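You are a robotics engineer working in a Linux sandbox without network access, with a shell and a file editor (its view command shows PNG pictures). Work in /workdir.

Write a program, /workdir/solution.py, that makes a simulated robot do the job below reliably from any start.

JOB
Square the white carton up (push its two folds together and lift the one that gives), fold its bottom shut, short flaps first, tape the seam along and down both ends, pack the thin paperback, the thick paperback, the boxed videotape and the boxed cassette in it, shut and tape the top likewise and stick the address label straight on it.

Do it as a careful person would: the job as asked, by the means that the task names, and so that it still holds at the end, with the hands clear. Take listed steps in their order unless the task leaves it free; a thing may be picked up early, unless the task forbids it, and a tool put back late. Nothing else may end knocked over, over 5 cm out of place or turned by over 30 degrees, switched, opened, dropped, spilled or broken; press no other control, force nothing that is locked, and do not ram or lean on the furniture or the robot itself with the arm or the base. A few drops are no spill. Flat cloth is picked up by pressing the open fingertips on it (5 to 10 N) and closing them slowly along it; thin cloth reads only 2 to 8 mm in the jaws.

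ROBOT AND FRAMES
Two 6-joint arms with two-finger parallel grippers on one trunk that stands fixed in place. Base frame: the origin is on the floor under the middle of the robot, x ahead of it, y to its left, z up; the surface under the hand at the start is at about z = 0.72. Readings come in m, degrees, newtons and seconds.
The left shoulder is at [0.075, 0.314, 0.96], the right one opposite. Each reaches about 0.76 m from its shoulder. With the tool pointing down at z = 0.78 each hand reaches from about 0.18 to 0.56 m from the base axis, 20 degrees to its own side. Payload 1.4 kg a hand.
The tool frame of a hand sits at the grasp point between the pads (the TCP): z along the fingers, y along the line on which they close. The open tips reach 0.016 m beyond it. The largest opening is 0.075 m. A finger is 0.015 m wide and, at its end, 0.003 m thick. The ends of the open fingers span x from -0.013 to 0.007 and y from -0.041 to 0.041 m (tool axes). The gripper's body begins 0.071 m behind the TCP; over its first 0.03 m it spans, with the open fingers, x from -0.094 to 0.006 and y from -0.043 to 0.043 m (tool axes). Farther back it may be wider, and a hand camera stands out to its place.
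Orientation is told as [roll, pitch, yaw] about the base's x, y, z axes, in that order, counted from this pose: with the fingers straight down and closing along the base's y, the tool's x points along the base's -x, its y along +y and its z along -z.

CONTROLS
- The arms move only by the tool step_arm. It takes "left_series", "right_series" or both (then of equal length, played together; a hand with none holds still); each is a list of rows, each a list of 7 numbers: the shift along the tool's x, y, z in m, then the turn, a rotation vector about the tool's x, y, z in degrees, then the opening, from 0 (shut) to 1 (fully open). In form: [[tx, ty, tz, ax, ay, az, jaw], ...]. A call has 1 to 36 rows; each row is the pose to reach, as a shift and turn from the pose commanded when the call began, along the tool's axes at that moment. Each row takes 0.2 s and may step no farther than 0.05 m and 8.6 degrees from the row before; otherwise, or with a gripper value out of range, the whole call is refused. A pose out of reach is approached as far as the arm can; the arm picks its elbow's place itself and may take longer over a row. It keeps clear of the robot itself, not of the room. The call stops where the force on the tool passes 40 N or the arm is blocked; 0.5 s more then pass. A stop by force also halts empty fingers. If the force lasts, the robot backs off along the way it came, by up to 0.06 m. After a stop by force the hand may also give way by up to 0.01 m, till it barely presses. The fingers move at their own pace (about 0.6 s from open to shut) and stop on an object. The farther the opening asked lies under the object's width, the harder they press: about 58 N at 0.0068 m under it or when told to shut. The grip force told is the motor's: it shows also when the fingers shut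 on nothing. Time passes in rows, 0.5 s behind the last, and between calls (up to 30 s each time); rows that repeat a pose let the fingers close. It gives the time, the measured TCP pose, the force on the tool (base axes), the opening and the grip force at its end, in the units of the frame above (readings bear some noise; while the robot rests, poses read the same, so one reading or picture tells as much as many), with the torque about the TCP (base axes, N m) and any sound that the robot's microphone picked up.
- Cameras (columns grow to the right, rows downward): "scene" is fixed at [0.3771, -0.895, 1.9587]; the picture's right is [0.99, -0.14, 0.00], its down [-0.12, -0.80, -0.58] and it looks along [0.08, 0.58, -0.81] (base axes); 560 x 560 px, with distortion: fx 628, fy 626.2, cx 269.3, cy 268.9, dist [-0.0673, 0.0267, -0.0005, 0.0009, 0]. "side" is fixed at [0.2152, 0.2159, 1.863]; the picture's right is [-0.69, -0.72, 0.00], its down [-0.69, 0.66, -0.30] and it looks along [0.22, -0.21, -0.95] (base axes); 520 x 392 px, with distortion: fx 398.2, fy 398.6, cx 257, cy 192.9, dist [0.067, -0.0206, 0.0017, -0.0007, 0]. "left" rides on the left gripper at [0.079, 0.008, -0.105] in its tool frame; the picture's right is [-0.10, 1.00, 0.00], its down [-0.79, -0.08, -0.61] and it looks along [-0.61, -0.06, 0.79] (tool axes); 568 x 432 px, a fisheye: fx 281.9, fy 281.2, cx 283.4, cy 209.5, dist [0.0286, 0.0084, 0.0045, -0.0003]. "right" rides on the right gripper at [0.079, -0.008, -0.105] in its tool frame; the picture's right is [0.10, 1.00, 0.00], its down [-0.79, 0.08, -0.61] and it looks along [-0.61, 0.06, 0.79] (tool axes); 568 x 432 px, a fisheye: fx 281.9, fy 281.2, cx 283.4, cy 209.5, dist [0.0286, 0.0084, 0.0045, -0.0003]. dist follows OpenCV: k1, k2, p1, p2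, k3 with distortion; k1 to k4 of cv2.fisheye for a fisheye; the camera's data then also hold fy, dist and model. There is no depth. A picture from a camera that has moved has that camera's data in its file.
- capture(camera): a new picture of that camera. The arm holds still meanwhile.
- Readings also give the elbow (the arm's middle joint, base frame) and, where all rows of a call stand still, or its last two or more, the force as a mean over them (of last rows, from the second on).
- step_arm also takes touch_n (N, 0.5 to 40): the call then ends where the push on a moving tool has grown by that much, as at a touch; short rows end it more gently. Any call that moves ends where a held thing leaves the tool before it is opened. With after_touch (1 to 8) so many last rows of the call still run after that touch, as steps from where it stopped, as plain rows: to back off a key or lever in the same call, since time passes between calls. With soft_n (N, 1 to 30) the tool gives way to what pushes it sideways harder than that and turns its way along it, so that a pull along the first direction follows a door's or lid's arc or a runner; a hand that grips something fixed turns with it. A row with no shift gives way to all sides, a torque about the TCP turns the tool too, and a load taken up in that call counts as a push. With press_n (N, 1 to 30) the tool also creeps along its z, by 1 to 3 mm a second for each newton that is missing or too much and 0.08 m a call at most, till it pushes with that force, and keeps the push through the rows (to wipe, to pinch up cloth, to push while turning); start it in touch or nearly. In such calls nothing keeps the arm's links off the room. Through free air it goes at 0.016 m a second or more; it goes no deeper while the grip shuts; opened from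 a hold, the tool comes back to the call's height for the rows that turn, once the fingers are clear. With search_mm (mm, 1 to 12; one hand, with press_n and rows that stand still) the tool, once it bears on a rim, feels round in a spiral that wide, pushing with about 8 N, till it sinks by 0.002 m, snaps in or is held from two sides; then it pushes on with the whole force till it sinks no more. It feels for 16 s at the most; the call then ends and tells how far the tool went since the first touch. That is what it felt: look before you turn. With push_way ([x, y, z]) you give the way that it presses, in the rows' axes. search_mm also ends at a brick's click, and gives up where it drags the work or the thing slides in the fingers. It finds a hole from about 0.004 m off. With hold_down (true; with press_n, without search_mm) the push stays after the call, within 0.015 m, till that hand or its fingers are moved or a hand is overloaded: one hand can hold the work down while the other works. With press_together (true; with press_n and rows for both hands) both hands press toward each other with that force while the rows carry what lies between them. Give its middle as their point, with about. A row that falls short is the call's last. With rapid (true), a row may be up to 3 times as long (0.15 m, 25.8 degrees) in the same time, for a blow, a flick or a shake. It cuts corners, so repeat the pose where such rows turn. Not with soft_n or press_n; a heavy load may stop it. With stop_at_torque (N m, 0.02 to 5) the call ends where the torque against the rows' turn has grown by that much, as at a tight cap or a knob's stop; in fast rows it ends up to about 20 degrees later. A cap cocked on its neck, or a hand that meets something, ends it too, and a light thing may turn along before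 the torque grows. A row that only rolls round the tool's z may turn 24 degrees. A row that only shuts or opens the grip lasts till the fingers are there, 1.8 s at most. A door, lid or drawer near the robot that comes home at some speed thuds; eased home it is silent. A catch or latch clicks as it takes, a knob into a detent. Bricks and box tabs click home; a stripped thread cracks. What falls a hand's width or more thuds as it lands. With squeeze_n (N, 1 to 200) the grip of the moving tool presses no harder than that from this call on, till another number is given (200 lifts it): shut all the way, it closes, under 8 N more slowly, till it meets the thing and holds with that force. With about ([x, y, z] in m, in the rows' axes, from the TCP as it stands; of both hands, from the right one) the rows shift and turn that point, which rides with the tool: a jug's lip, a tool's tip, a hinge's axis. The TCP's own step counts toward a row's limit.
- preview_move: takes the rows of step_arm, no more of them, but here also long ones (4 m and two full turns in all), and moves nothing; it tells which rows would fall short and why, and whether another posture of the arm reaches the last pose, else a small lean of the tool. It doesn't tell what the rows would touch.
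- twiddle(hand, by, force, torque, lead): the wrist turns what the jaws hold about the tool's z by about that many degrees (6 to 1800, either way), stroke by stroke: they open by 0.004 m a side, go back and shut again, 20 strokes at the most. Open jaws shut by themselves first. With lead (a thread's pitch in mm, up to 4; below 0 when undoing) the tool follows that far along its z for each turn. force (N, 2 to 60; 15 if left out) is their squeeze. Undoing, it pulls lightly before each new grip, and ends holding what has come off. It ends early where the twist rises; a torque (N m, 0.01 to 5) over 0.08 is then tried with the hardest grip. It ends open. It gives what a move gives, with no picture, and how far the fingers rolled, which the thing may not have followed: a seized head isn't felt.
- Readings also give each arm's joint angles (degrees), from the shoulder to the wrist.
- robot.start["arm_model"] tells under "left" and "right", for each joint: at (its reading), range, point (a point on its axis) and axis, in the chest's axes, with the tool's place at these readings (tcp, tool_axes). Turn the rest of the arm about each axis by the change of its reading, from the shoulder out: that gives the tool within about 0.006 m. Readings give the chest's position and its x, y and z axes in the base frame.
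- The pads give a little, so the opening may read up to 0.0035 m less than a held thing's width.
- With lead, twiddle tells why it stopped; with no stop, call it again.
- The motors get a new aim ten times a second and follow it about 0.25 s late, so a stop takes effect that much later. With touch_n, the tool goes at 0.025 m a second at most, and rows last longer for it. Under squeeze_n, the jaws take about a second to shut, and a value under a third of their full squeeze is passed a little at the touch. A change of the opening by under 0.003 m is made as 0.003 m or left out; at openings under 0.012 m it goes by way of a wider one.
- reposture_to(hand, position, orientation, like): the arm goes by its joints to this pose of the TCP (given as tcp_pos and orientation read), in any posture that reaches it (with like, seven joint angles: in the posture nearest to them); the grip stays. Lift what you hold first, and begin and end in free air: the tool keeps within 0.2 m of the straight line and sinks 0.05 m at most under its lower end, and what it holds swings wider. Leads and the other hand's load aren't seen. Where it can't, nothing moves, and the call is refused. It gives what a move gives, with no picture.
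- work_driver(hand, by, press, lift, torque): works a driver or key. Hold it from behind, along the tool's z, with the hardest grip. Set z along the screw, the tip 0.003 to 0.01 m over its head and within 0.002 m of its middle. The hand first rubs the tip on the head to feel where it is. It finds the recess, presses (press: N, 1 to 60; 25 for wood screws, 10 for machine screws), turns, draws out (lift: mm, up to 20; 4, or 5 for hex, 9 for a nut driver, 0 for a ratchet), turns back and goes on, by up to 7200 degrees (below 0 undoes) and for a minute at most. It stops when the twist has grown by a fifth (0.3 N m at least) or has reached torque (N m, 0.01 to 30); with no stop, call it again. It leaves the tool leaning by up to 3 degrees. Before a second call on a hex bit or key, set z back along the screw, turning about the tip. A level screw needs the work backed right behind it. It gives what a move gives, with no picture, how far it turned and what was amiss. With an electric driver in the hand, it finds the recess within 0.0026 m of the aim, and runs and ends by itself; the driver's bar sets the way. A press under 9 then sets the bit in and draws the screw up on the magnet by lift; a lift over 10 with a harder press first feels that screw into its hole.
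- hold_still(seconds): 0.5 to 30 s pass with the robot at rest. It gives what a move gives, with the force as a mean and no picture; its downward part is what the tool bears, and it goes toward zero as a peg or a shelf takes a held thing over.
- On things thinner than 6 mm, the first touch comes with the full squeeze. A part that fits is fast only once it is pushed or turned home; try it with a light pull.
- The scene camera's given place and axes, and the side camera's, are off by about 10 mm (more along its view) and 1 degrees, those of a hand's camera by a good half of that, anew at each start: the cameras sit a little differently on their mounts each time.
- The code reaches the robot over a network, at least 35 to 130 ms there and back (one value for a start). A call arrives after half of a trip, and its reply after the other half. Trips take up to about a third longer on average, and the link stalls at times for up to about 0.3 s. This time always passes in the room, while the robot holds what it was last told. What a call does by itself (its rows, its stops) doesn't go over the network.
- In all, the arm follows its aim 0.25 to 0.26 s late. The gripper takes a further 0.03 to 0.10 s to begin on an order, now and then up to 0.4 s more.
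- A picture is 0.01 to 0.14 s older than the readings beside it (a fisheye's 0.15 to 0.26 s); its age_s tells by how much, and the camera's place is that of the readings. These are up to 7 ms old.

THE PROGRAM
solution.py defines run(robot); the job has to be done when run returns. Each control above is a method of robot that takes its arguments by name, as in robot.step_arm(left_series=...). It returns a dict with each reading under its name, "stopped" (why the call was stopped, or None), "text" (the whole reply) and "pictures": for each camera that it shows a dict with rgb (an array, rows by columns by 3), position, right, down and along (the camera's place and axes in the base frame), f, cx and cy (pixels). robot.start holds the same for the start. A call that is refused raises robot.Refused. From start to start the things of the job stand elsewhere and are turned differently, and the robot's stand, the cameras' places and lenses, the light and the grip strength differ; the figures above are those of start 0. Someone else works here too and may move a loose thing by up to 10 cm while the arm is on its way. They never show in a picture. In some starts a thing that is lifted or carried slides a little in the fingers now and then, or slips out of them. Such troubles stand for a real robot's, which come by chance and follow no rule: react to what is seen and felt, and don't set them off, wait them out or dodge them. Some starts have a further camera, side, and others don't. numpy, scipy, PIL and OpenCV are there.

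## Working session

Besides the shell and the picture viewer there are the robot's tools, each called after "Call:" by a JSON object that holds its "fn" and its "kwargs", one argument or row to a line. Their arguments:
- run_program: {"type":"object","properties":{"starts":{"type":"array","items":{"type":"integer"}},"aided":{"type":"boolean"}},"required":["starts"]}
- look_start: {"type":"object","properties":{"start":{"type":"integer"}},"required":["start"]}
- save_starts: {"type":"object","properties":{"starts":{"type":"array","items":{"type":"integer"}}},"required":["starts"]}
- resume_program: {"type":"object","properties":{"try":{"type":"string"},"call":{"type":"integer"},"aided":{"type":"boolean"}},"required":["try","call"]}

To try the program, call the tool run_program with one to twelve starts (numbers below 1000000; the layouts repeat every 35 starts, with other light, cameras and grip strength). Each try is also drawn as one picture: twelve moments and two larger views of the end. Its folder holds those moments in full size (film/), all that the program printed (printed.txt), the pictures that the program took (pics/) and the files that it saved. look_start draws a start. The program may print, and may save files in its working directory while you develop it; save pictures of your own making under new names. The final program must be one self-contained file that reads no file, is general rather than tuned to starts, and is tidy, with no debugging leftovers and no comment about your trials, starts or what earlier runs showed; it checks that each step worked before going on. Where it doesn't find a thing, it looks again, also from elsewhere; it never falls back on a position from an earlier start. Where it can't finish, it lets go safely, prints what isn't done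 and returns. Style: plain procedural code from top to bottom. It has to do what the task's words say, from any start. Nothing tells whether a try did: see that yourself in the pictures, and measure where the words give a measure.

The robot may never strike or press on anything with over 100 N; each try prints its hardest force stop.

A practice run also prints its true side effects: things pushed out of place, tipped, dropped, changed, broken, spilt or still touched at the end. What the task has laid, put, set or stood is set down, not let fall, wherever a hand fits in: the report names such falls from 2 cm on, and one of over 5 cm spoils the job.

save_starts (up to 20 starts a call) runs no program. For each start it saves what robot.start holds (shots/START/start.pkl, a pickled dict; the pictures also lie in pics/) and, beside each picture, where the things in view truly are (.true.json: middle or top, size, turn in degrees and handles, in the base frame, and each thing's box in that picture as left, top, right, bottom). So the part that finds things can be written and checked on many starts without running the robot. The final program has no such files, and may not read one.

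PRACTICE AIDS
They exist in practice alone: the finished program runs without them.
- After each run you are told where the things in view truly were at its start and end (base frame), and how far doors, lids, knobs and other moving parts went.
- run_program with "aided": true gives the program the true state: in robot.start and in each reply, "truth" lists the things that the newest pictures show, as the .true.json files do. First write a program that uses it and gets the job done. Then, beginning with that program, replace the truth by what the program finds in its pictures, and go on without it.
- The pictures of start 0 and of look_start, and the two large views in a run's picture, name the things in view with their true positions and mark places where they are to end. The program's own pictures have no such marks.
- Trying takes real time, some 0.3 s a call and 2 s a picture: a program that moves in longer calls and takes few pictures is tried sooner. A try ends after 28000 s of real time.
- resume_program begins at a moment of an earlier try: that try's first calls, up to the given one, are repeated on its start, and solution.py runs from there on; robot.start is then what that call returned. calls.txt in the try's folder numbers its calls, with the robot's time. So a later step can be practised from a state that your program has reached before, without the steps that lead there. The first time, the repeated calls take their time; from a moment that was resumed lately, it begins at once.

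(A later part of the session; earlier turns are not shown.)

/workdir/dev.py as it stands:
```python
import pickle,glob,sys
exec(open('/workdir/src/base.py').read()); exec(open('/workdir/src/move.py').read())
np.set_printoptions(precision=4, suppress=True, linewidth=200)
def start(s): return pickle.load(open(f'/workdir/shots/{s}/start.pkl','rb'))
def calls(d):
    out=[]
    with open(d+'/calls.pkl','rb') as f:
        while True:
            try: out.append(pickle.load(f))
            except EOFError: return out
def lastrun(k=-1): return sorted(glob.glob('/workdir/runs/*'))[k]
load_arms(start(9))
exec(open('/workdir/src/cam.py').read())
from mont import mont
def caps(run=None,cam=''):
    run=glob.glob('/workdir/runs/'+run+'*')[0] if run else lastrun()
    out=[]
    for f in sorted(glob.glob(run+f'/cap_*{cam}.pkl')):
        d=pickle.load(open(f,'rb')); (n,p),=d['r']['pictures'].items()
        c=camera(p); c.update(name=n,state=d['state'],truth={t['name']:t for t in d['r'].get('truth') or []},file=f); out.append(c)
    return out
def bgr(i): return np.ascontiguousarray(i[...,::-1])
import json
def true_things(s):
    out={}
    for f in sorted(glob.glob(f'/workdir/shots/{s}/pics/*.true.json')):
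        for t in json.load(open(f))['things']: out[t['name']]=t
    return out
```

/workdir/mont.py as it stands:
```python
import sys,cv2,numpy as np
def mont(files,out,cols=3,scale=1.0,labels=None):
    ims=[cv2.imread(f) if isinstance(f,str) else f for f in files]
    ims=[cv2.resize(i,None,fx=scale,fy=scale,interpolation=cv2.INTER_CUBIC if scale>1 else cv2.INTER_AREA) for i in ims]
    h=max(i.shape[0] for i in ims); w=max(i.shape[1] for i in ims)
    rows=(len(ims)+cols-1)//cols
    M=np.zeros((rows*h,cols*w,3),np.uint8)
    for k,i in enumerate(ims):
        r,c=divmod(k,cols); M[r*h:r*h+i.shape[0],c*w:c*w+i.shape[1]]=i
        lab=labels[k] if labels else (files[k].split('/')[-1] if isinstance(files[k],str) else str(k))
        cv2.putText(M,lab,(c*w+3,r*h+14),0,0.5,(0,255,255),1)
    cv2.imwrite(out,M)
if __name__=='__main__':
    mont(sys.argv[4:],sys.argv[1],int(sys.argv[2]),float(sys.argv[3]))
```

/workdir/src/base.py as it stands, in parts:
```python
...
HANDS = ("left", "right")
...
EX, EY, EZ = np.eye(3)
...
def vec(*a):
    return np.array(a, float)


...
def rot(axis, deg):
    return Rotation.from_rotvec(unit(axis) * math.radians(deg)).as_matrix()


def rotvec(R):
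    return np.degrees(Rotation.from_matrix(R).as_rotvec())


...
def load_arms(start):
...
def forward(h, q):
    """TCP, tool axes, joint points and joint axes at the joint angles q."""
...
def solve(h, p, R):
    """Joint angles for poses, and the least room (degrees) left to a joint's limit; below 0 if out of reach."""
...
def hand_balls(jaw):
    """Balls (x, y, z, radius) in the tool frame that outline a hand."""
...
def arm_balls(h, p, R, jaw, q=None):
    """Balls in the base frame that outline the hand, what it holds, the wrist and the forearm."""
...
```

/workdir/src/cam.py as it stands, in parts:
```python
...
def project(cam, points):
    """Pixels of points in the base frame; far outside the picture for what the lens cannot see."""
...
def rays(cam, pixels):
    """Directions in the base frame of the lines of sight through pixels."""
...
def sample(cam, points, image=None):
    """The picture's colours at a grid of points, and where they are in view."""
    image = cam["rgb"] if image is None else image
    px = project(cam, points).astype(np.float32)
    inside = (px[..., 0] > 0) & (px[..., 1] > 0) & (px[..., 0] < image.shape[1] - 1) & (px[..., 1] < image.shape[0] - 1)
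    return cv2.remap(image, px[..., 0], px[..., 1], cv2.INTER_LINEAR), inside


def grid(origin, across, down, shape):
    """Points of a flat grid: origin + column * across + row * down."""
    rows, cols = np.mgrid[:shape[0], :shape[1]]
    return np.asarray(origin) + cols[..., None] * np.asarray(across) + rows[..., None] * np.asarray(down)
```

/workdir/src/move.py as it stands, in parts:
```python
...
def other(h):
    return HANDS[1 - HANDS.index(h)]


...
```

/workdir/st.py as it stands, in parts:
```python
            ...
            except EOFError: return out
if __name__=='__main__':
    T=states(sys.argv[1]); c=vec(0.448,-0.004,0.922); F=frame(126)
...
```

```bash
cd /workdir; ls runs | tail -8; cat > /tmp/a.py <<'E'
exec(open('/workdir/dev.py').read())
load_arms(start(9))
C=caps('060_start9')
for c in C[:-1]:
    h=c['name']; s=c['state'][h]
    p,R,_,_=forward(h,s['q'])
    q2,_=solve(h,s['p'],s['R'])
    print(h[0],s['q'],np.round(q2-s['q'],2),np.round(1000*(p-s['p']),1),np.round(rotvec(R.T@s['R']),2),'cam',np.round(1000*s['R'].T@(c['at']-s['p']),1),np.round(rotvec(s['R'].T@c['R']),2),c['f'],c['c'])
print(C[0]['dist'],C[0]['rgb'].shape)
import pprint; pprint.pprint(true_things(9))
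E
python3 /tmp/a.py
```

```text
058_start9
059_start9
060_start0
060_start13
060_start20
060_start27
060_start6
060_start9
l [ 46.3  -1.   70.1  76.5 126.5 -86.3] [-0.05  0.01  0.01 -0.02  0.03 -0.03] [-0.1 -0.5  0. ] [ 0.05  0.07 -0.02] cam [  79.2    7.  -104.9] [-28.43 -31.36  91.71] [281.9 281.2] [283.4 209.5]
r [-21.   10.1  84.9  75.6  70.5  -4.5] [ 0.05  0.02  0.04 -0.   -0.07  0.07] [-0.1 -0.6  0.2] [-0.07  0.07  0.02] cam [  78.5   -8.4 -104.9] [-30.56 -27.73  81.07] [281.9 281.2] [283.4 209.5]
l [ 47.    6.9 102.8  64.5  92.4  34.5] [0.03 0.01 0.02 0.02 0.02 0.04] [ 0.2 -0.   0.1] [-0.02  0.03 -0.03] cam [  79.7    8.1 -104.6] [-28.4  -31.36  91.69] [281.9 281.2] [283.4 209.5]
r [-17.1  13.   74.   75.4  87.5 -78.3] [ 0.06  0.12 -0.14  0.07  0.05 -0.01] [-0.6 -0.2  0. ] [-0.02  0.03 -0.08] cam [  79.5   -8.  -104.6] [-30.61 -27.71  81.09] [281.9 281.2] [283.4 209.5]
l [35.4 -7.6 86.8 77.6 79.7 76.6] [-0.02 -0.1   0.15 -0.05  0.02 -0.04] [ 0.1 -0.3  0.2] [ 0.03 -0.03  0.01] cam [  79.2    8.2 -104.9] [-28.48 -31.28  91.73] [281.9 281.2] [283.4 209.5]
r [  9.9  -1.8 121.8  27.6 124.3 -71.6] [ 0.02  0.02 -0.04  0.06  0.07  0.11] [-0.  -0.1 -0.1] [0.02 0.05 0.06] cam [  79.   -8. -104.] [-30.63 -27.72  81.06] [281.9 281.2] [283.4 209.5]
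l [ 22.4 -14.9 115.   52.5  65.7   5.9] [-0.07 -0.06  0.02  0.03 -0.01 -0.1 ] [-0.  -0.4 -0.1] [-0.01 -0.05  0.03] cam [  79.4    8.1 -104.7] [-28.42 -31.36  91.75] [281.9 281.2] [283.4 209.5]
r [  4.9  14.7  70.4  79.4 100.4  79.4] [ 0.07  0.11 -0.15  0.1  -0.    0.04] [-0.1 -0.7  0. ] [ 0.07  0.04 -0.06] cam [  79.    -7.6 -104.4] [-30.54 -27.72  81.11] [281.9 281.2] [283.4 209.5]
l [ 12.7 -30.1 120.1  72.5  92.4  68. ] [-0.08 -0.06 -0.05  0.1  -0.01 -0.02] [ 0.1 -0.3 -0.3] [ 0.02 -0.01 -0.07] cam [  79.     8.3 -104.5] [-28.48 -31.36  91.78] [281.9 281.2] [283.4 209.5]
r [ 12.8 -30.  119.9  73.7  93.5  69.6] [-0.07  0.06 -0.02 -0.06 -0.05 -0.08] [-0.3 -0.   0. ] [ 0.    0.03 -0.03] cam [  78.8   -7.4 -104.7] [-30.6  -27.69  81.09] [281.9 281.2] [283.4 209.5]
l [ 4.9 14.2 71.  79.  99.3 79.4] [-0.04 -0.06  0.09 -0.09 -0.04 -0.1 ] [-0.1 -0.3 -0.1] [0.08 0.02 0.03] cam [  79.     8.4 -104.5] [-28.54 -31.35  91.77] [281.9 281.2] [283.4 209.5]
r [ 22.  -15.1 115.1  52.4  65.6   5.7] [-0.03 -0.05 -0.   -0.03  0.05  0.03] [-0.2  0.1 -0.2] [ 0.06 -0.08  0.01] cam [  78.5   -8.3 -104.6] [-30.59 -27.6   81.09] [281.9 281.2] [283.4 209.5]
l [ 10.   -1.8 121.9  27.7 124.3 -70.4] [-0.08 -0.03  0.04 -0.01 -0.03 -0.05] [ 0.3 -0.6  0.1] [ 0.05  0.04 -0.03] cam [  79.5    7.2 -104.6] [-28.38 -31.31  91.77] [281.9 281.2] [283.4 209.5]
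r [35.  -8.1 87.3 77.3 78.5 76.3] [-0.04 -0.04  0.02 -0.1  -0.04  0.07] [-0.2 -0.1 -0.3] [-0.1   0.    0.07] cam [  78.8   -7.5 -104.6] [-30.5  -27.71  81.06] [281.9 281.2] [283.4 209.5]
l [-16.8  12.6  74.6  74.1  88.6 -78.5] [ 0.05  0.08 -0.06 -0.02  0.09  0.04] [-0.2 -0.1  0.1] [-0.    0.07 -0.02] cam [  80.     7.4 -104.7] [-28.38 -31.48  91.71] [281.9 281.2] [283.4 209.5]
r [ 46.7   6.7 103.1  64.5  91.3  35.3] [-0.1  -0.07 -0.04 -0.02 -0.02 -0.07] [-0.5  0.1 -0.5] [-0.06 -0.1   0.01] cam [  78.6   -7.8 -104.4] [-30.54 -27.7   81.  ] [281.9 281.2] [283.4 209.5]
l [-20.8  10.3  84.9  74.9  70.6  -5.3] [-0.04 -0.03  0.03  0.02  0.06 -0.04] [ 0.4 -0.3  0. ] [-0.05  0.01 -0.02] cam [  79.7    8.  -104.8] [-28.44 -31.33  91.67] [281.9 281.2] [283.4 209.5]
r [ 45.9  -1.1  70.5  75.2 126.2 -86.5] [ 0.02  0.09 -0.04  0.02 -0.02  0.08] [-0.1 -0.6  0.3] [-0.02 -0.05  0.01] cam [  79.4   -8.2 -104.4] [-30.59 -27.74  81.01] [281.9 281.2] [283.4 209.5]
[ 0.0286  0.0084  0.0045 -0.0003] (432, 568, 3)
{'address label': {'box': [281, 306, 329, 351],
                   'centre': [0.445, -0.448, 0.803],
                   'foot_top_z': [0.802, 0.804],
                   'name': 'address label',
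                   'size': [0.076, 0.114, 0.0],
                   'tilt': 0,
                   'yaw': -90.0},
 'blue tape gun': {'box': [258, 248, 350, 306],
                   'centre': [0.508, -0.306, 0.757],
                   'foot_top_z': [0.728, 0.786],
                   'handles': [[0.416, -0.327, 0.757]],
                   'name': 'blue tape gun',
                   'size': [0.307, 0.125, 0.058],
                   'tilt': 0,
                   'yaw': 2.0},
 'boxed cassette': {'box': [209, 115, 239, 136],
                    'centre': [0.525, 0.292, 0.763],
                    'foot_top_z': [0.728, 0.798],
                    'name': 'boxed cassette',
                    'size': [0.07, 0.109, 0.017],
                    'tilt': 90,
                    'yaw': -132.0},
 'boxed videotape': {'box': [200, 94, 253, 128],
                     'centre': [0.561, 0.331, 0.78],
                     'foot_top_z': [0.728, 0.833],
                     'name': 'boxed videotape',
                     'size': [0.105, 0.19, 0.027],
                     'tilt': 90,
                     'yaw': -132.0},
 'thick paperback': {'box': [207, 80, 256, 115],
                     'centre': [0.601, 0.375, 0.783],
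                     'foot_top_z': [0.728, 0.838],
                     'name': 'thick paperback',
                     'size': [0.11, 0.178, 0.03],
                     'tilt': 90,
                     'yaw': -132.0},
 'thin paperback': {'box': [212, 70, 259, 102],
                    'centre': [0.639, 0.417, 0.782],
                    'foot_top_z': [0.728, 0.836],
                    'name': 'thin paperback',
                    'size': [0.108, 0.176, 0.02],
                    'tilt': 90,
                    'yaw': -132.0},
 'white carton': {'centre': [0.495, 0.045, 0.722],
                  'foot_top_z': [0.72, 0.723],
                  'name': 'white carton',
                  'size': [0.22, 0.126, 0.004],
                  'tilt': 0,
                  'yaw': -90.0},
 'white carton back bottom flap': {'axis': [0.0, -1.0, 0.0],
                                   'box': [217, 205, 263, 270],
                                   'centre': [0.393, -0.105, 0.731],
                                   'handles': [[0.363, -0.141, 0.731]],
                                   'moves': 'turns',
                                   'name': 'white carton back bottom flap',
                                   'now': 0.0,
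                                   'pivot': [0.431, -0.105, 0.731],
                                   'shut_open': [90.0, 0.0]},
 'white carton back top flap': {'axis': [0.0, 1.0, 0.0],
                                'box': [267, 181, 315, 242],
                                'centre': [0.596, -0.105, 0.731],
                                'handles': [[0.626, -0.105, 0.731]],
                                'moves': 'turns',
                                'name': 'white carton back top flap',
                                'now': 0.0,
                                'pivot': [0.558, -0.105, 0.731],
                                'shut_open': [90.0, 0.0]},
 'white carton back wall': {'axis': [-1.0, 0.0, 0.0],
                            'box': [235, 189, 297, 261],
                            'centre': [0.494, -0.105, 0.731],
                            'moves': 'turns',
                            'name': 'white carton back wall',
                            'now': 178.0,
                            'pivot': [0.494, -0.215, 0.729],
                            'shut_open': [90.0, 0.0]},
 'white carton front bottom flap': {'axis': [0.0, 1.0, 0.0],
                                    'box': [210, 202, 235, 222],
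                                    'centre': [0.393, 0.045, 0.722],
                                    'handles': [[0.363, 0.081, 0.722]],
                                    'moves': 'turns',
                                    'name': 'white carton front bottom flap',
                                    'now': 0.0,
                                    'pivot': [0.431, 0.045, 0.722],
                                    'shut_open': [90.0, 0.0]},
 'white carton front top flap': {'axis': [0.0, -1.0, 0.0],
                                 'box': [266, 149, 284, 189],
                                 'centre': [0.596, 0.045, 0.722],
                                 'handles': [[0.626, 0.045, 0.722]],
                                 'moves': 'turns',
                                 'name': 'white carton front top flap',
                                 'now': 0.0,
                                 'pivot': [0.558, 0.045, 0.722],
                                 'shut_open': [90.0, 0.0]},
 'white carton inside': {'name': 'white carton inside',
                         'size': [0.208, 0.138],
                         'top': [0.437, 0.045, 0.798],
                         'yaw': -90.0},
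 'white carton left bottom flap': {'axis': [0.0, -1.0, 0.03],
                                   'box': [200, 170, 235, 212],
                                   'centre': [0.397, 0.08, 0.728],
                                   'handles': [[0.367, 0.056, 0.729]],
                                   'moves': 'turns',
                                   'name': 'white carton left bottom flap',
                                   'now': 0.0,
                                   'pivot': [0.435, 0.08, 0.728],
                                   'shut_open': [90.0, 0.0]},
 'white carton left top flap': {'axis': [0.0, 1.0, -0.03],
                                'box': [248, 149, 284, 189],
                                'centre': [0.592, 0.08, 0.728],
                                'handles': [[0.622, 0.08, 0.728]],
                                'moves': 'turns',
                                'name': 'white carton left top flap',
                                'now': 0.0,
                                'pivot': [0.554, 0.08, 0.728],
                                'shut_open': [90.0, 0.0]},
 'white carton left wall': {'axis': [-1.0, 0.0, 0.0],
                            'box': [218, 157, 266, 203],
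                            'centre': [0.495, 0.08, 0.728],
                            'moves': 'turns',
                            'name': 'white carton left wall',
                            'now': 2.0,
                            'pivot': [0.495, 0.005, 0.729],
                            'shut_open': [90.0, 0.0]}}
```

```bash
cd /workdir; cat > /tmp/cal.py <<'E'
exec(open('/workdir/dev.py').read())
import time
def outline(cam, balls, grow=0.012):
    mask=np.zeros(cam['rgb'].shape[:2],np.uint8)
    px=project(cam,balls[:,:3]); far=np.linalg.norm(balls[:,:3]-cam['at'],axis=1)
    for (u,v),d,r in zip(px,far,balls[:,3]):
        if u>-5000 and d>r+grow+0.01:
            cv2.circle(mask,(int(u),int(v)),int(cam['f'][0]*(r+grow)/d),255,-1)
    return mask
def features(c):
    h=c['name']; s=c['state']; o=other(h)
    own=hand_balls(1.0)[:-7]
    mask=outline(c,np.c_[s[h]['p']+own[:,:3]@s[h]['R'].T,own[:,3]],0.008)|outline(c,arm_balls(o,s[o]['p'],s[o]['R'],1.0),0.035)
    g=cv2.cvtColor(c['rgb'],cv2.COLOR_RGB2GRAY)
    g=cv2.createCLAHE(2.0,(4,4)).apply(g)
    k,d=cv2.SIFT_create(1500,contrastThreshold=0.02).detectAndCompute(g,255-mask)
    px=np.array([p.pt for p in k])
    d=np.sqrt(d/d.sum(1,keepdims=True))
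    c['px']=px; c['ray']=rays(c,px)@c['R']; c['desc']=d; c['mask']=mask
def cross(a,b): return np.stack([a[:,1]*b[:,2]-a[:,2]*b[:,1],a[:,2]*b[:,0]-a[:,0]*b[:,2],a[:,0]*b[:,1]-a[:,1]*b[:,0]],1)
def epi(t,a,b):
    ta,tb=cross(t,a),cross(t,b)
    return (ta*b).sum(1)/np.sqrt((ta*ta).sum(1)+(tb*tb).sum(1)+1e-9)
def match(C):
    M=[]
    for i,a in enumerate(C):
        for j,b in enumerate(C[:i]):
            sim=a['desc']@b['desc'].T
            best=sim.argmax(1); top=np.partition(sim,-2,axis=1)[:,-2:]
            d1,d2=np.sqrt(np.maximum(2-2*top[:,1],0)),np.sqrt(np.maximum(2-2*top[:,0],0))
            ok=(d1<0.8*d2)&(sim.argmax(0)[best]==np.arange(len(best)))
            ia=np.flatnonzero(ok); ib=best[ia]
            ra,rb=a['ray'][ia]@a['R'].T,b['ray'][ib]@b['R'].T
            t=np.tile(b['at']-a['at'],(len(ia),1))
            ok=np.abs(epi(t,ra,rb))<0.12
            M+=[(i,j,x,y) for x,y in zip(ia[ok],ib[ok])]
    return np.array(M)
def poses(C,x,mount):
    at,Rs=[],[]
    for c in C:
        h=c['name']; k=HANDS.index(h)*12
        p,R,_,_=forward(h,c['q']+x[k:k+6])
        at.append(p+R@(mount[h][0]+x[k+6:k+9]/1000)); Rs.append(R@cv2.Rodrigues(np.radians(x[k+9:k+12]))[0]@mount[h][1])
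    return np.array(at),np.array(Rs)
PRIOR=np.tile([1,1,1.5,3,3,3,4,4,4,.5,.5,.5],2)
def calibrate(C,verbose=True):
    t0=time.time()
    for c in C:
        features(c); s=c['state'][c['name']]; c['q']=(s['q']+solve(c['name'],s['p'],s['R'])[0])/2
    mount={h:(np.mean([c['state'][h]['R'].T@(c['at']-c['state'][h]['p']) for c in C if c['name']==h],0),
              Rotation.from_matrix([c['state'][h]['R'].T@c['R'] for c in C if c['name']==h]).mean().as_matrix()) for h in HANDS}
    M=match(C); t1=time.time()
    A=np.array([C[i]['ray'][x] for i,j,x,y in M]); B=np.array([C[j]['ray'][y] for i,j,x,y in M])
    def err(x):
        at,R=poses(C,x,mount)
        return 282*epi(at[M[:,1]]-at[M[:,0]],np.einsum('nij,nj->ni',R[M[:,0]],A),np.einsum('nij,nj->ni',R[M[:,1]],B))
    x=np.zeros(24)
    for s in (10,6,3,2,1.5,1,1,1):
        for _ in range(2):
            e=err(x); w=1/(1+(e/s)**2)/s/3
            J=np.array([(err(x+d*1e-3)-e)*1e3 for d in np.eye(24)]).T*w[:,None]
            H=J.T@J+np.diag(PRIOR**-2.)
            x=x-np.linalg.solve(H,J.T@(w*e)+x/PRIOR**2)
    e=err(x)
    if verbose:
        crossarm=np.array([C[i]['name']!=C[j]['name'] for i,j,_,_ in M])
        print(len(M),'inl',(abs(e)<1.5).sum(),'cross',((abs(e)<1.5)&crossarm).sum(),'med',np.median(abs(e[abs(e)<3])).round(2),'t',round(t1-t0,1),round(time.time()-t1,1))
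        print(np.round(x.reshape(2,12),2)); print('sd',np.round(np.sqrt(np.diag(np.linalg.inv(H))).reshape(2,12),2)[0])
    return x,mount,M,e
if __name__=='__main__':
  for s in (9,0,6,13,20,27):
    load_arms(start(s)); C=caps(f'060_start{s}')[:-1]
    print(s); x,mount,M,e=calibrate(C)
    pickle.dump((x,mount),open(f'/tmp/cal{s}.pkl','wb'))
E
python3 /tmp/cal.py
```

```text
9
6071 inl 4915 cross 2023 med 0.39 t 2.5 1.1
[[-1.79 -0.12  0.17  0.99  0.35 -0.33  6.37 -2.63 -9.41  0.59  0.16  0.11]
 [ 1.42  1.22 -0.18 -3.72 -2.14 -1.57 -0.49 -5.2  -0.67  0.19  0.15  0.13]]
sd [0.14 0.28 0.39 0.28 0.05 0.48 0.83 1.19 1.21 0.04 0.06 0.48]
0
5396 inl 3930 cross 1513 med 0.57 t 2.3 1.0
[[ -0.11   0.95   0.98   0.8    0.95  -0.4   -5.45  -2.88   5.51   0.6   -0.35   0.1 ]
 [  1.69   0.44   0.48   0.48   3.86  -3.14   9.16  -1.14 -10.24  -0.28  -0.76  -0.07]]
sd [0.15 0.31 0.43 0.34 0.07 0.49 1.05 1.12 1.21 0.05 0.08 0.48]
6
6868 inl 5605 cross 2282 med 0.39 t 2.0 1.2
[[ 0.7   0.33  0.08 -1.41  1.45  1.68  5.6   0.3  -6.61 -0.4  -0.8  -0.04]
 [-0.05  0.56  0.47 -1.16  0.73  2.38  0.89  3.58  1.63 -0.06 -0.61 -0.06]]
sd [0.13 0.21 0.31 0.25 0.06 0.48 0.69 1.16 0.87 0.04 0.07 0.48]
13
5959 inl 4859 cross 1976 med 0.4 t 2.3 1.1
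[[ 0.32  0.16  0.64  1.    0.78  0.78  3.33  1.76 -0.48 -0.46  0.07 -0.07]
 [-0.5   0.7   0.36  1.83 -0.61 -3.9  -0.18  0.18 -9.32  0.14  0.19 -0.11]]
sd [0.13 0.25 0.29 0.22 0.06 0.48 0.72 1.14 0.81 0.04 0.06 0.48]
20
5253 inl 4187 cross 1533 med 0.42 t 2.2 1.2
[[ 0.92  0.37  0.74 -2.09 -0.7   3.89  1.17 -0.44 -1.82 -0.39 -0.27 -0.09]
 [-1.08  0.74  0.25  2.18  0.5   2.51  6.2   4.62 -3.69 -0.58 -0.39 -0.1 ]]
sd [0.14 0.27 0.36 0.3  0.06 0.48 0.91 1.13 1.2  0.04 0.07 0.48]
27
6492 inl 5468 cross 2188 med 0.35 t 2.6 1.2
[[-0.28  0.54  0.04  2.07  0.85 -0.7   2.19  2.14 -8.29 -0.07 -0.01 -0.05]
 [ 0.36  1.05  0.47  0.01 -0.79  0.24 -1.21  2.99 -0.7   0.22 -0.21 -0.09]]
sd [0.14 0.27 0.39 0.27 0.06 0.48 0.76 1.17 1.04 0.04 0.06 0.48]
```

```bash
cd /workdir; cat > /tmp/ov.py <<'E'
exec(open('/tmp/cal.py').read().split("if __name__")[0])
s=int(sys.argv[1])
load_arms(start(s)); C=caps(f'060_start{s}')[:-1]
x,mount,M,e=calibrate(C)
at,R=poses(C,x,mount)
for c,a,r in zip(C,at,R): c['at'],c['R']=a,r
T=true_things(s); t=T['white carton']; c0=vec(*t['centre']); Rz=rot(EZ,t['yaw'])
G=grid((0.85,0.6,0.730),(0,-0.001,0),(-0.001,0,0),(650,1200))
acc=np.zeros((650,1200,3)); W=np.zeros((650,1200))
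for c in C:
    im,ins=sample(c,G); mk,_=sample(c,G,c['mask'])
    d=np.linalg.norm(G-c['at'],axis=2); w=ins*(mk==0)/d**6
    acc+=im*w[...,None]; W+=w
im=bgr((acc/np.maximum(W,1e-9)[...,None]).astype(np.uint8))
def pt(p): return (int(round((0.6-p[1])*1000)),int(round((0.85-p[0])*1000)))
P=[c0+Rz@vec(u,v,0) for u,v in((-0.11,-0.138),(0.26,-0.138),(0.26,0.138),(-0.11,0.138))]
for p in P: cv2.circle(im,pt(p),2,(0,0,255),-1)
cv2.imwrite('v/a.png',im)
# table height
A=np.array([C[i]['ray'][x]@C[i]['R'].T for i,j,x,y in M]); B=np.array([C[j]['ray'][y]@C[j]['R'].T for i,j,x,y in M])
t=at[M[:,1]]-at[M[:,0]]; n=np.cross(A,B); la=(np.cross(t,B)*n).sum(1)/(n*n).sum(1); X=at[M[:,0]]+A*la[:,None]
ok=(abs(e)<1.5)&(np.linalg.norm(n,axis=1)>0.2)&(abs(X[:,2]-0.72)<0.03)&(la>0)
print(ok.sum(),np.histogram(X[ok,2],np.arange(0.70,0.745,0.002))[0])
E
python3 /tmp/ov.py 9
```

```text
6071 inl 4915 cross 2023 med 0.39 t 3.2 1.2
[[-1.79 -0.12  0.17  0.99  0.35 -0.33  6.37 -2.63 -9.41  0.59  0.16  0.11]
 [ 1.42  1.22 -0.18 -3.72 -2.14 -1.57 -0.49 -5.2  -0.67  0.19  0.15  0.13]]
sd [0.14 0.28 0.39 0.28 0.05 0.48 0.83 1.19 1.21 0.04 0.06 0.48]
623 [ 1  2  3  4 10  5  9 19 26 29 23 27 45 56 50 49 46 33 32 31 20 27]
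```

View /workdir/v/a.png

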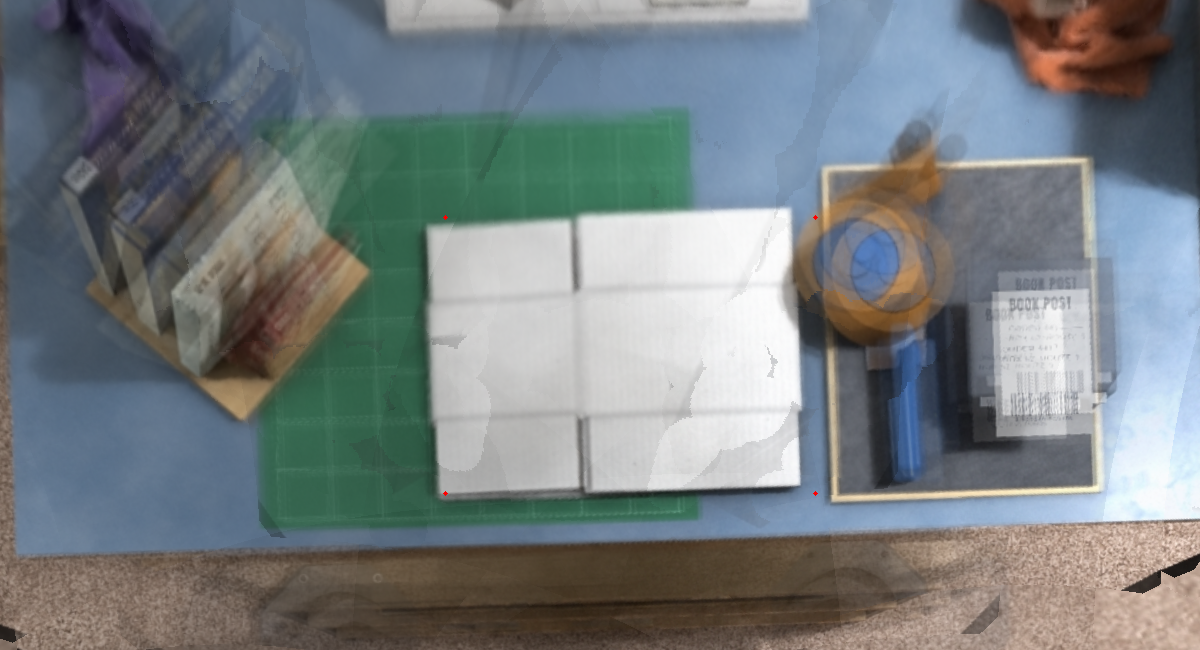

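```bash
cd /workdir; cat > /tmp/cal2.py <<'E'
exec(open('/tmp/cal.py').read().split("if __name__")[0])
def setup(s):
    load_arms(start(s)); C=caps(f'060_start{s}')[:-1]
    x,mount,M,e=calibrate(C,False)
    keep=abs(e)<4; M=M[keep]
    A=np.array([C[i]['ray'][x] for i,j,x,y in M]); B=np.array([C[j]['ray'][y] for i,j,x,y in M])
    return C,x,mount,M,A,B
def free(C,x,mount,M,A,B,sp=0.004,sr=1.0):
    at0,R0=poses(C,x,mount); n=len(C)
    def P(y):
        y=y.reshape(n,6); return at0+y[:,:3]/1000,Rotation.from_rotvec(np.radians(y[:,3:])).as_matrix()@R0
    def err(y):
        at,R=P(y)
        return 282*epi(at[M[:,1]]-at[M[:,0]],np.einsum('nij,nj->ni',R[M[:,0]],A),np.einsum('nij,nj->ni',R[M[:,1]],B))
    y=np.zeros(6*n); PR=np.tile([sp*1000]*3+[sr]*3,n)
    for s in (1.5,1,.7,.7,.7,.7):
        e=err(y); w=1/np.sqrt(1+(e/s)**2)**2/s
        J=np.array([(err(y+d*1e-3)-e)*1e3 for d in np.eye(6*n)]).T*w[:,None]
        H=J.T@J+np.diag(PR**-2.); y=y-np.linalg.solve(H,J.T@(w*e)+y/PR**2)
    e=err(y); print('free med',np.median(abs(e[abs(e)<3])).round(3))
    return P(y),y.reshape(n,6)
if __name__=='__main__':
    C,x,mount,M,A,B=setup(9)
    (at,R),y=free(C,x,mount,M,A,B,0.01,1)
    for h in HANDS:
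        for c,r in zip(C,y):
            if c['name']==h: print(h[0],np.round(c['q']),np.round(r,2))
E
python3 /tmp/cal2.py
```

```text
free med 0.137
l [ 46.  -1.  70.  76. 127. -86.] [-1.87 -3.39 -1.1   0.16 -0.08  0.04]
l [ 47.   7. 103.  65.  92.  35.] [-0.33  1.22 -1.44  0.46 -0.17 -0.09]
l [35. -8. 87. 78. 80. 77.] [-1.04  0.35 -2.24  0.37 -0.08 -0.23]
l [ 22. -15. 115.  53.  66.   6.] [-0.42  0.54  1.21  0.4   0.15  0.09]
l [ 13. -30. 120.  73.  92.  68.] [-0.99  1.37  0.63 -0.15 -0.13 -0.17]
l [ 5. 14. 71. 79. 99. 79.] [-1.56  1.18  0.48 -0.29 -0.03 -0.19]
l [ 10.  -2. 122.  28. 124. -70.] [-1.4   0.81 -1.05 -0.24 -0.01  0.25]
l [-17.  13.  75.  74.  89. -78.] [ 0.2   0.42 -0.81 -0.21 -0.04  0.1 ]
l [-21.  10.  85.  75.  71.  -5.] [ 0.62  2.25 -0.69 -0.15  0.12 -0.14]
r [-21.  10.  85.  76.  70.  -4.] [-0.12  4.38  2.04 -0.45  0.11 -0.04]
r [-17.  13.  74.  75.  88. -78.] [-0.92  2.52  0.38 -0.08 -0.04 -0.17]
r [ 10.  -2. 122.  28. 124. -72.] [ 3.29 -3.42  0.27  0.03  0.13 -0.01]
r [  5.  15.  70.  79. 100.  79.] [-1.28 -1.4   0.82 -0.01  0.    0.42]
r [ 13. -30. 120.  74.  93.  70.] [ 1.3  -2.06 -1.77  0.   -0.19 -0.16]
r [ 22. -15. 115.  52.  66.   6.] [-0.11  1.92  1.6  -0.2  -0.06 -0.19]
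r [35. -8. 87. 77. 78. 76.] [ 1.14 -1.2   0.79  0.09  0.04  0.02]
r [ 47.   7. 103.  64.  91.  35.] [ 1.09 -1.61  1.52  0.12  0.13 -0.15]
r [ 46.  -1.  70.  75. 126. -86.] [ 2.41 -3.88 -0.66  0.31  0.17  0.25]
```

```bash
cd /workdir; cat > /tmp/cal3.py <<'E'
exec(open('/tmp/cal2.py').read().split("if __name__")[0])
D={}
for s in (9,0,6,13,20,27):
    C,x,mount,M,A,B=setup(s)
    (at,R),y=free(C,x,mount,M,A,B,0.02,2)
    D[s]=dict(at=at,R=R,mount=mount,x=x,q=np.array([c['q'] for c in C]),h=[c['name'] for c in C],qc=np.array([solve(c['name'],*c['state'][c['name']]['aim'])[0] for c in C]),M=M,A=A,B=B)
pickle.dump(D,open('/tmp/free.pkl','wb'))
E
python3 /tmp/cal3.py
cat > /tmp/fit.py <<'E'
exec(open('/workdir/dev.py').read())
D=pickle.load(open('/tmp/free.pkl','rb'))
for s,d in list(D.items())[:3]:
    load_arms(start(s))
    def dq(x):
        Rw=Rotation.from_rotvec(np.radians(x[3:6])).as_matrix(); out=[]
        for h,at,R,q in zip(d['h'],d['at'],d['R'],d['q']):
            k=7+6*HANDS.index(h); m=d['mount'][h]
            a=vec(.3,0,1)+(1+x[6]/100)*Rw@(at-vec(.3,0,1))+x[:3]/1000
            Rt=Rw@R@m[1].T@Rotation.from_rotvec(np.radians(x[k+3:k+6])).as_matrix().T
            out.append(solve(h,a-Rt@(m[0]+x[k:k+3]/1000),Rt)[0]-q)
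        return np.array(out)
    left=np.array(d['h'])=='left'
    def res(x):
        e=dq(x); e[left]-=e[left].mean(0); e[~left]-=e[~left].mean(0)
        return np.r_[e.ravel()/0.2,x[7:]/np.tile([4,4,4,.5,.5,.5],2)]
    r=least_squares(res,np.zeros(19),diff_step=None,x_scale=1); e=dq(r.x)
    print(s,np.round(r.x,2))
    for m in (left,~left):
        print('mean',e[m].mean(0).round(2))
        for q,qc,ee in zip(d['q'][m],d['qc'][m],e[m]-e[m].mean(0)): print('  ',np.round(q),np.round(qc-q,1),np.round(ee,2))
E
python3 /tmp/fit.py
```

```text
Traceback (most recent call last):
  File "/tmp/cal3.py", line 1, in <module>
    exec(open('/tmp/cal2.py').read().split("if __name__")[0])
    ~~~~^^^^^^^^^^^^^^^^^^^^^^^^^^^^^^^^^^^^^^^^^^^^^^^^^^^^^
  File "<string>", line 1
    exec(open('/tmp/cal.py').read().split("
                                          ^
SyntaxError: unterminated string literal (detected at line 1)
Traceback (most recent call last):
  File "/tmp/fit.py", line 2, in <module>
    D=pickle.load(open('/tmp/free.pkl','rb'))
                  ~~~~^^^^^^^^^^^^^^^^^^^^^^
FileNotFoundError: [Errno 2] No such file or directory: '/tmp/free.pkl'
```

```bash
cd /workdir; python3 - <<'E'
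a=open('/tmp/cal.py').read().split("if __name__")[0]
b=open('/tmp/cal2.py').read().split('\n',1)[1].split("if __name__")[0]
open('/tmp/callib.py','w').write(a+b)
c=open('/tmp/cal3.py').read().split('\n',1)[1]
open('/tmp/cal3.py','w').write("exec(open('/tmp/callib.py').read())\n"+c)
E
python3 /tmp/cal3.py; python3 /tmp/fit.py
```

```text
free med 0.137
free med 0.165
free med 0.173
free med 0.154
free med 0.179
free med 0.136
9 [ 0.1  -2.99 -1.5  -0.    0.02 -0.52 -0.1   4.63 -2.13 -8.87  0.57  0.19  0.08 -2.01 -4.59  6.2   0.28  0.17  0.16]
mean [-1.12  0.2   0.26  0.69  0.42 -0.27]
   [ 46.  -1.  70.  76. 127. -86.] [-0.3  0.  -0.1 -0.5  0.5 -0.7] [ 0.15 -0.03  0.25 -0.11  0.2   0.15]
   [ 47.   7. 103.  65.  92.  35.] [-0.   0.1  0.2 -0.5 -0.4  0.5] [-0.13 -0.03  0.14 -0.03  0.36 -0.22]
   [35. -8. 87. 78. 80. 77.] [-0.4 -0.3  0.1  0.4 -0.7  0.4] [ 0.19 -0.01  0.21 -0.16  0.31 -0.13]
   [ 22. -15. 115.  53.  66.   6.] [-0.4 -0.1 -0.  -0.5 -0.7 -0.9] [-0.05  0.01 -0.22  0.37  0.28 -0.05]
   [ 13. -30. 120.  73.  92.  68.] [ 0.4  0.1 -0.1  0.5  0.6  1. ] [ 0.24 -0.01 -0.07 -0.17 -0.11  0.14]
   [ 5. 14. 71. 79. 99. 79.] [ 0.1  0.8 -1.   1.1  0.7  0.7] [ 0.08 -0.03 -0.1   0.   -0.32  0.01]
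   [ 10.  -2. 122.  28. 124. -70.] [ 0.1 -0.2  0.1 -0.7  0.7 -0.6] [-0.31 -0.08  0.02  0.06 -0.28  0.14]
   [-17.  13.  75.  74.  89. -78.] [-0.2  0.4 -0.6  0.9 -0.6 -0.5] [-0.14  0.05 -0.13  0.02 -0.27  0.06]
   [-21.  10.  85.  75.  71.  -5.] [-0.2 -0.3  0.1  0.1 -0.6  0.3] [-0.02  0.13 -0.11  0.03 -0.17 -0.1 ]
mean [ 0.71  0.06 -0.19 -2.59 -2.25 -1.73]
   [-21.  10.  85.  76.  70.  -4.] [-0.  -0.1  0.1 -0.6 -0.5 -0.5] [ 0.21 -0.16  0.15  0.02  0.47  0.11]
   [-17.  13.  74.  75.  88. -78.] [ 0.  -0.1  0.1 -0.4  0.5 -0.7] [ 0.03  0.14  0.08 -0.11  0.15  0.12]
   [ 10.  -2. 122.  28. 124. -72.] [ 0.1 -0.2  0.2 -0.6  0.7  0.6] [-0.16  0.05  0.02  0.09 -0.17 -0.07]
   [  5.  15.  70.  79. 100.  79.] [ 0.   0.2 -0.3  0.5 -0.4  0.6] [ 0.3  -0.04  0.32 -0.39  0.04 -0.17]
   [ 13. -30. 120.  74.  93.  70.] [ 0.2 -0.   0.1 -0.7 -0.5 -0.6] [-0.22 -0.03 -0.1  -0.13  0.06 -0.11]
   [ 22. -15. 115.  52.  66.   6.] [-0.   0.1 -0.1 -0.4 -0.6 -0.7] [-0.12 -0.15 -0.07  0.35  0.12 -0.06]
   [35. -8. 87. 77. 78. 76.] [-0.   0.1 -0.3  0.7  0.5  0.7] [-0.14  0.3  -0.44  0.11 -0.13 -0.1 ]
   [ 47.   7. 103.  64.  91.  35.] [ 0.3  0.3 -0.1 -0.5  0.7 -0.3] [ 0.01 -0.2   0.07  0.09 -0.16  0.14]
   [ 46.  -1.  70.  75. 126. -86.] [ 0.1  0.  -0.5  0.8  0.8 -0.5] [ 0.09  0.08 -0.01 -0.02 -0.4   0.15]
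0 [ 1.23  2.96 -3.32 -0.07  0.49  0.39 -0.54 -8.67 -2.89 11.14  0.55 -0.25  0.08  6.57  0.05 -7.65 -0.31 -0.64 -0.02]
mean [-0.41  0.71  0.78  1.61  0.86 -0.19]
   [ 46.  -1.  70.  77. 127. -86.] [-0.1 -0.   0.  -0.7  0.5 -0.8] [-0.1   0.05 -0.24  0.43 -0.52  0.3 ]
   [ 47.   7. 103.  64.  92.  34.] [ 0.2  0.2  0.1 -0.4 -0.3  0.9] [-0.24  0.21 -0.23 -0.12 -0.33 -0.19]
   [35. -8. 88. 77. 80. 76.] [-0.1  0.  -0.8  0.9 -0.6  0.7] [-0.12 -0.03 -0.08  0.05 -0.17 -0.24]
   [ 22. -15. 115.  52.  66.   6.] [-0.2 -0.1 -0.1 -0.3 -0.7 -0.9] [ 0.17  0.06  0.16 -0.24  0.16  0.14]
   [ 13. -30. 120.  72.  92.  68.] [-0.1  0.  -0.1  0.7  0.5  0.7] [ 0.21 -0.41  0.13  0.15 -0.13 -0.05]
   [ 5. 14. 71. 79. 99. 79.] [ 0.2  0.7 -1.1  1.1  0.7  0.8] [ 0.08  0.13 -0.15  0.12 -0.11 -0.1 ]
   [ 10.  -2. 122.  28. 124. -70.] [ 0.1 -0.1  0.2 -0.8  0.9 -0.7] [-0.23  0.2   0.13 -0.03 -0.14  0.2 ]
   [-17.  13.  74.  75.  89. -78.] [-0.1  0.1 -0.1  0.4 -0.6 -0.6] [ 0.02 -0.15  0.08 -0.09  0.54 -0.  ]
   [-21.  10.  85.  75.  71.  -6.] [ 0.  -0.3  0.2 -0.2 -0.5  0.6] [ 0.21 -0.04  0.21 -0.27  0.71 -0.06]
mean [ 2.35  1.28  0.15  0.58  4.   -2.91]
   [-21.  10.  85.  75.  71.  -5.] [-0.  -0.4 -0.  -0.3 -0.7 -0.3] [-0.13 -0.12  0.06  0.11 -0.03  0.02]
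   [-17.  13.  74.  75.  88. -78.] [-0.   0.1 -0.3  0.1  0.2 -0.6] [-0.23 -0.11  0.02  0.05 -0.29  0.01]
   [ 10.  -2. 121.  28. 125. -71.] [-0.1 -0.3  0.5 -0.9  0.5  0.2] [-0.14  0.42 -0.11 -0.06 -0.11 -0.1 ]
   [  5.  15.  70.  79. 100.  79.] [-0.1  0.   0.   0.5 -0.3  0.6] [ 0.2   0.08 -0.38  0.26 -0.25 -0.08]
   [ 14. -30. 120.  74.  94.  70.] [-0.8  0.2  0.1 -0.7 -1.  -1.2] [ 0.08 -0.57  0.66 -0.38 -0.07  0.19]
   [ 22. -15. 115.  53.  66.   6.] [-0.1 -0.   0.1 -0.5 -0.6 -0.7] [-0.11 -0.18  0.31 -0.16  0.34  0.01]
   [35. -8. 87. 78. 79. 76.] [ 0.2  0.  -0.2  0.4  0.4  0.6] [ 0.23 -0.02 -0.11 -0.01  0.16  0.04]
   [ 47.   7. 103.  64.  91.  36.] [ 0.1 -0.2  0.3 -0.3  0.6 -0.6] [-0.34  0.44 -0.42  0.1  -0.05 -0.19]
   [ 46.  -1.  70.  76. 126. -87.] [ 0.1 -0.4  0.4  0.3  0.7 -0.4] [ 0.43  0.06 -0.03  0.1   0.29  0.11]
6 [ 0.27 -0.81 -1.45 -0.13  0.43 -0.03 -0.32  2.81  0.22 -2.96 -0.38 -0.71 -0.   -2.91  4.52  5.74  0.09 -0.43 -0.15]
mean [ 0.79  0.3  -0.02 -0.89  1.21  1.91]
   [ 46.  -2.  71.  76. 126. -87.] [-0.1  0.5 -0.7 -0.3  0.7 -0.4] [ 0.12 -0.07  0.1  -0.06 -0.02  0.19]
   [ 47.   7. 103.  65.  93.  34.] [ 0.1  0.1  0.1 -0.7 -0.6  0.5] [ 0.01 -0.09 -0.02  0.01  0.1  -0.13]
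   [35. -8. 87. 77. 80. 77.] [-0.3  0.  -0.2  0.6 -0.8  0.3] [-0.07 -0.03  0.05 -0.19  0.09 -0.17]
   [ 22. -15. 115.  53.  66.   6.] [-0.2  0.   0.1 -0.6 -0.8 -0.7] [ 0.05  0.07 -0.1   0.06  0.25  0.16]
   [ 13. -30. 120.  73.  93.  69.] [-0.1  0.1 -0.   0.4  0.5  0.5] [ 0.13 -0.19 -0.11  0.09 -0.22 -0.06]
   [ 5. 15. 71. 79. 99. 79.] [ 0.1  0.4 -0.8  1.   0.6  0.7] [ 0.07  0.1  -0.14  0.11 -0.25 -0.04]
   [ 10.  -2. 122.  28. 124. -70.] [-0.1 -0.4  0.2 -0.6  0.6 -0.6] [-0.28 -0.07  0.08  0.16 -0.29  0.22]
   [-17.  13.  74.  74.  88. -78.] [-0.1  0.3 -0.3  0.7 -0.5 -0.6] [-0.1   0.24 -0.18  0.06  0.03 -0.03]
   [-21.  10.  85.  75.  71.  -5.] [-0.1 -0.2  0.2  0.3 -0.7  0.5] [ 0.07  0.04  0.31 -0.24  0.32 -0.14]
mean [-0.24  0.28  0.13 -0.19  0.53  2.35]
   [-21.  10.  85.  74.  71.  -5.] [-0.2 -0.1 -0.2  0.6 -0.7 -0.5] [ 0.04  0.1   0.22 -0.23  0.23 -0.13]
   [-17.  13.  74.  75.  88. -78.] [ 0.   0.4 -0.5  0.1  0.4 -0.7] [-0.13  0.05  0.17 -0.16  0.04  0.02]
   [ 10.  -2. 122.  28. 124. -72.] [ 0.1 -0.3  0.4 -0.9  0.5  0.6] [-0.14 -0.04 -0.26  0.41 -0.26 -0.12]
   [  5.  15.  70.  79. 100.  79.] [-0.1  0.3 -0.4  0.7 -0.4  0.5] [ 0.33  0.12 -0.28  0.15 -0.03  0.13]
   [ 13. -30. 120.  73.  93.  69.] [ 0.1 -0.1  0.2 -0.5 -0.4 -0.4] [-0.25 -0.12  0.01 -0.17 -0.04 -0.16]
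   [ 22. -15. 115.  53.  65.   5.] [ 0.1  0.2 -0.2 -0.6 -0.4 -0.4] [-0.09 -0.   -0.03  0.16  0.22 -0.03]
   [35. -8. 87. 77. 79. 77.] [-0.1  0.1 -0.3  0.6  0.3  0.5] [ 0.03 -0.09  0.09 -0.16  0.05  0.05]
   [ 47.   7. 103.  64.  92.  36.] [-0.1  0.1 -0.1 -0.4  0.3 -0.6] [-0.04 -0.05  0.01  0.08 -0.16  0.12]
   [ 46.  -1.  70.  76. 127. -86.] [-0.2  0.  -0.3  0.5  0.4 -0.8] [ 0.25  0.03  0.07 -0.08 -0.05  0.13]
```

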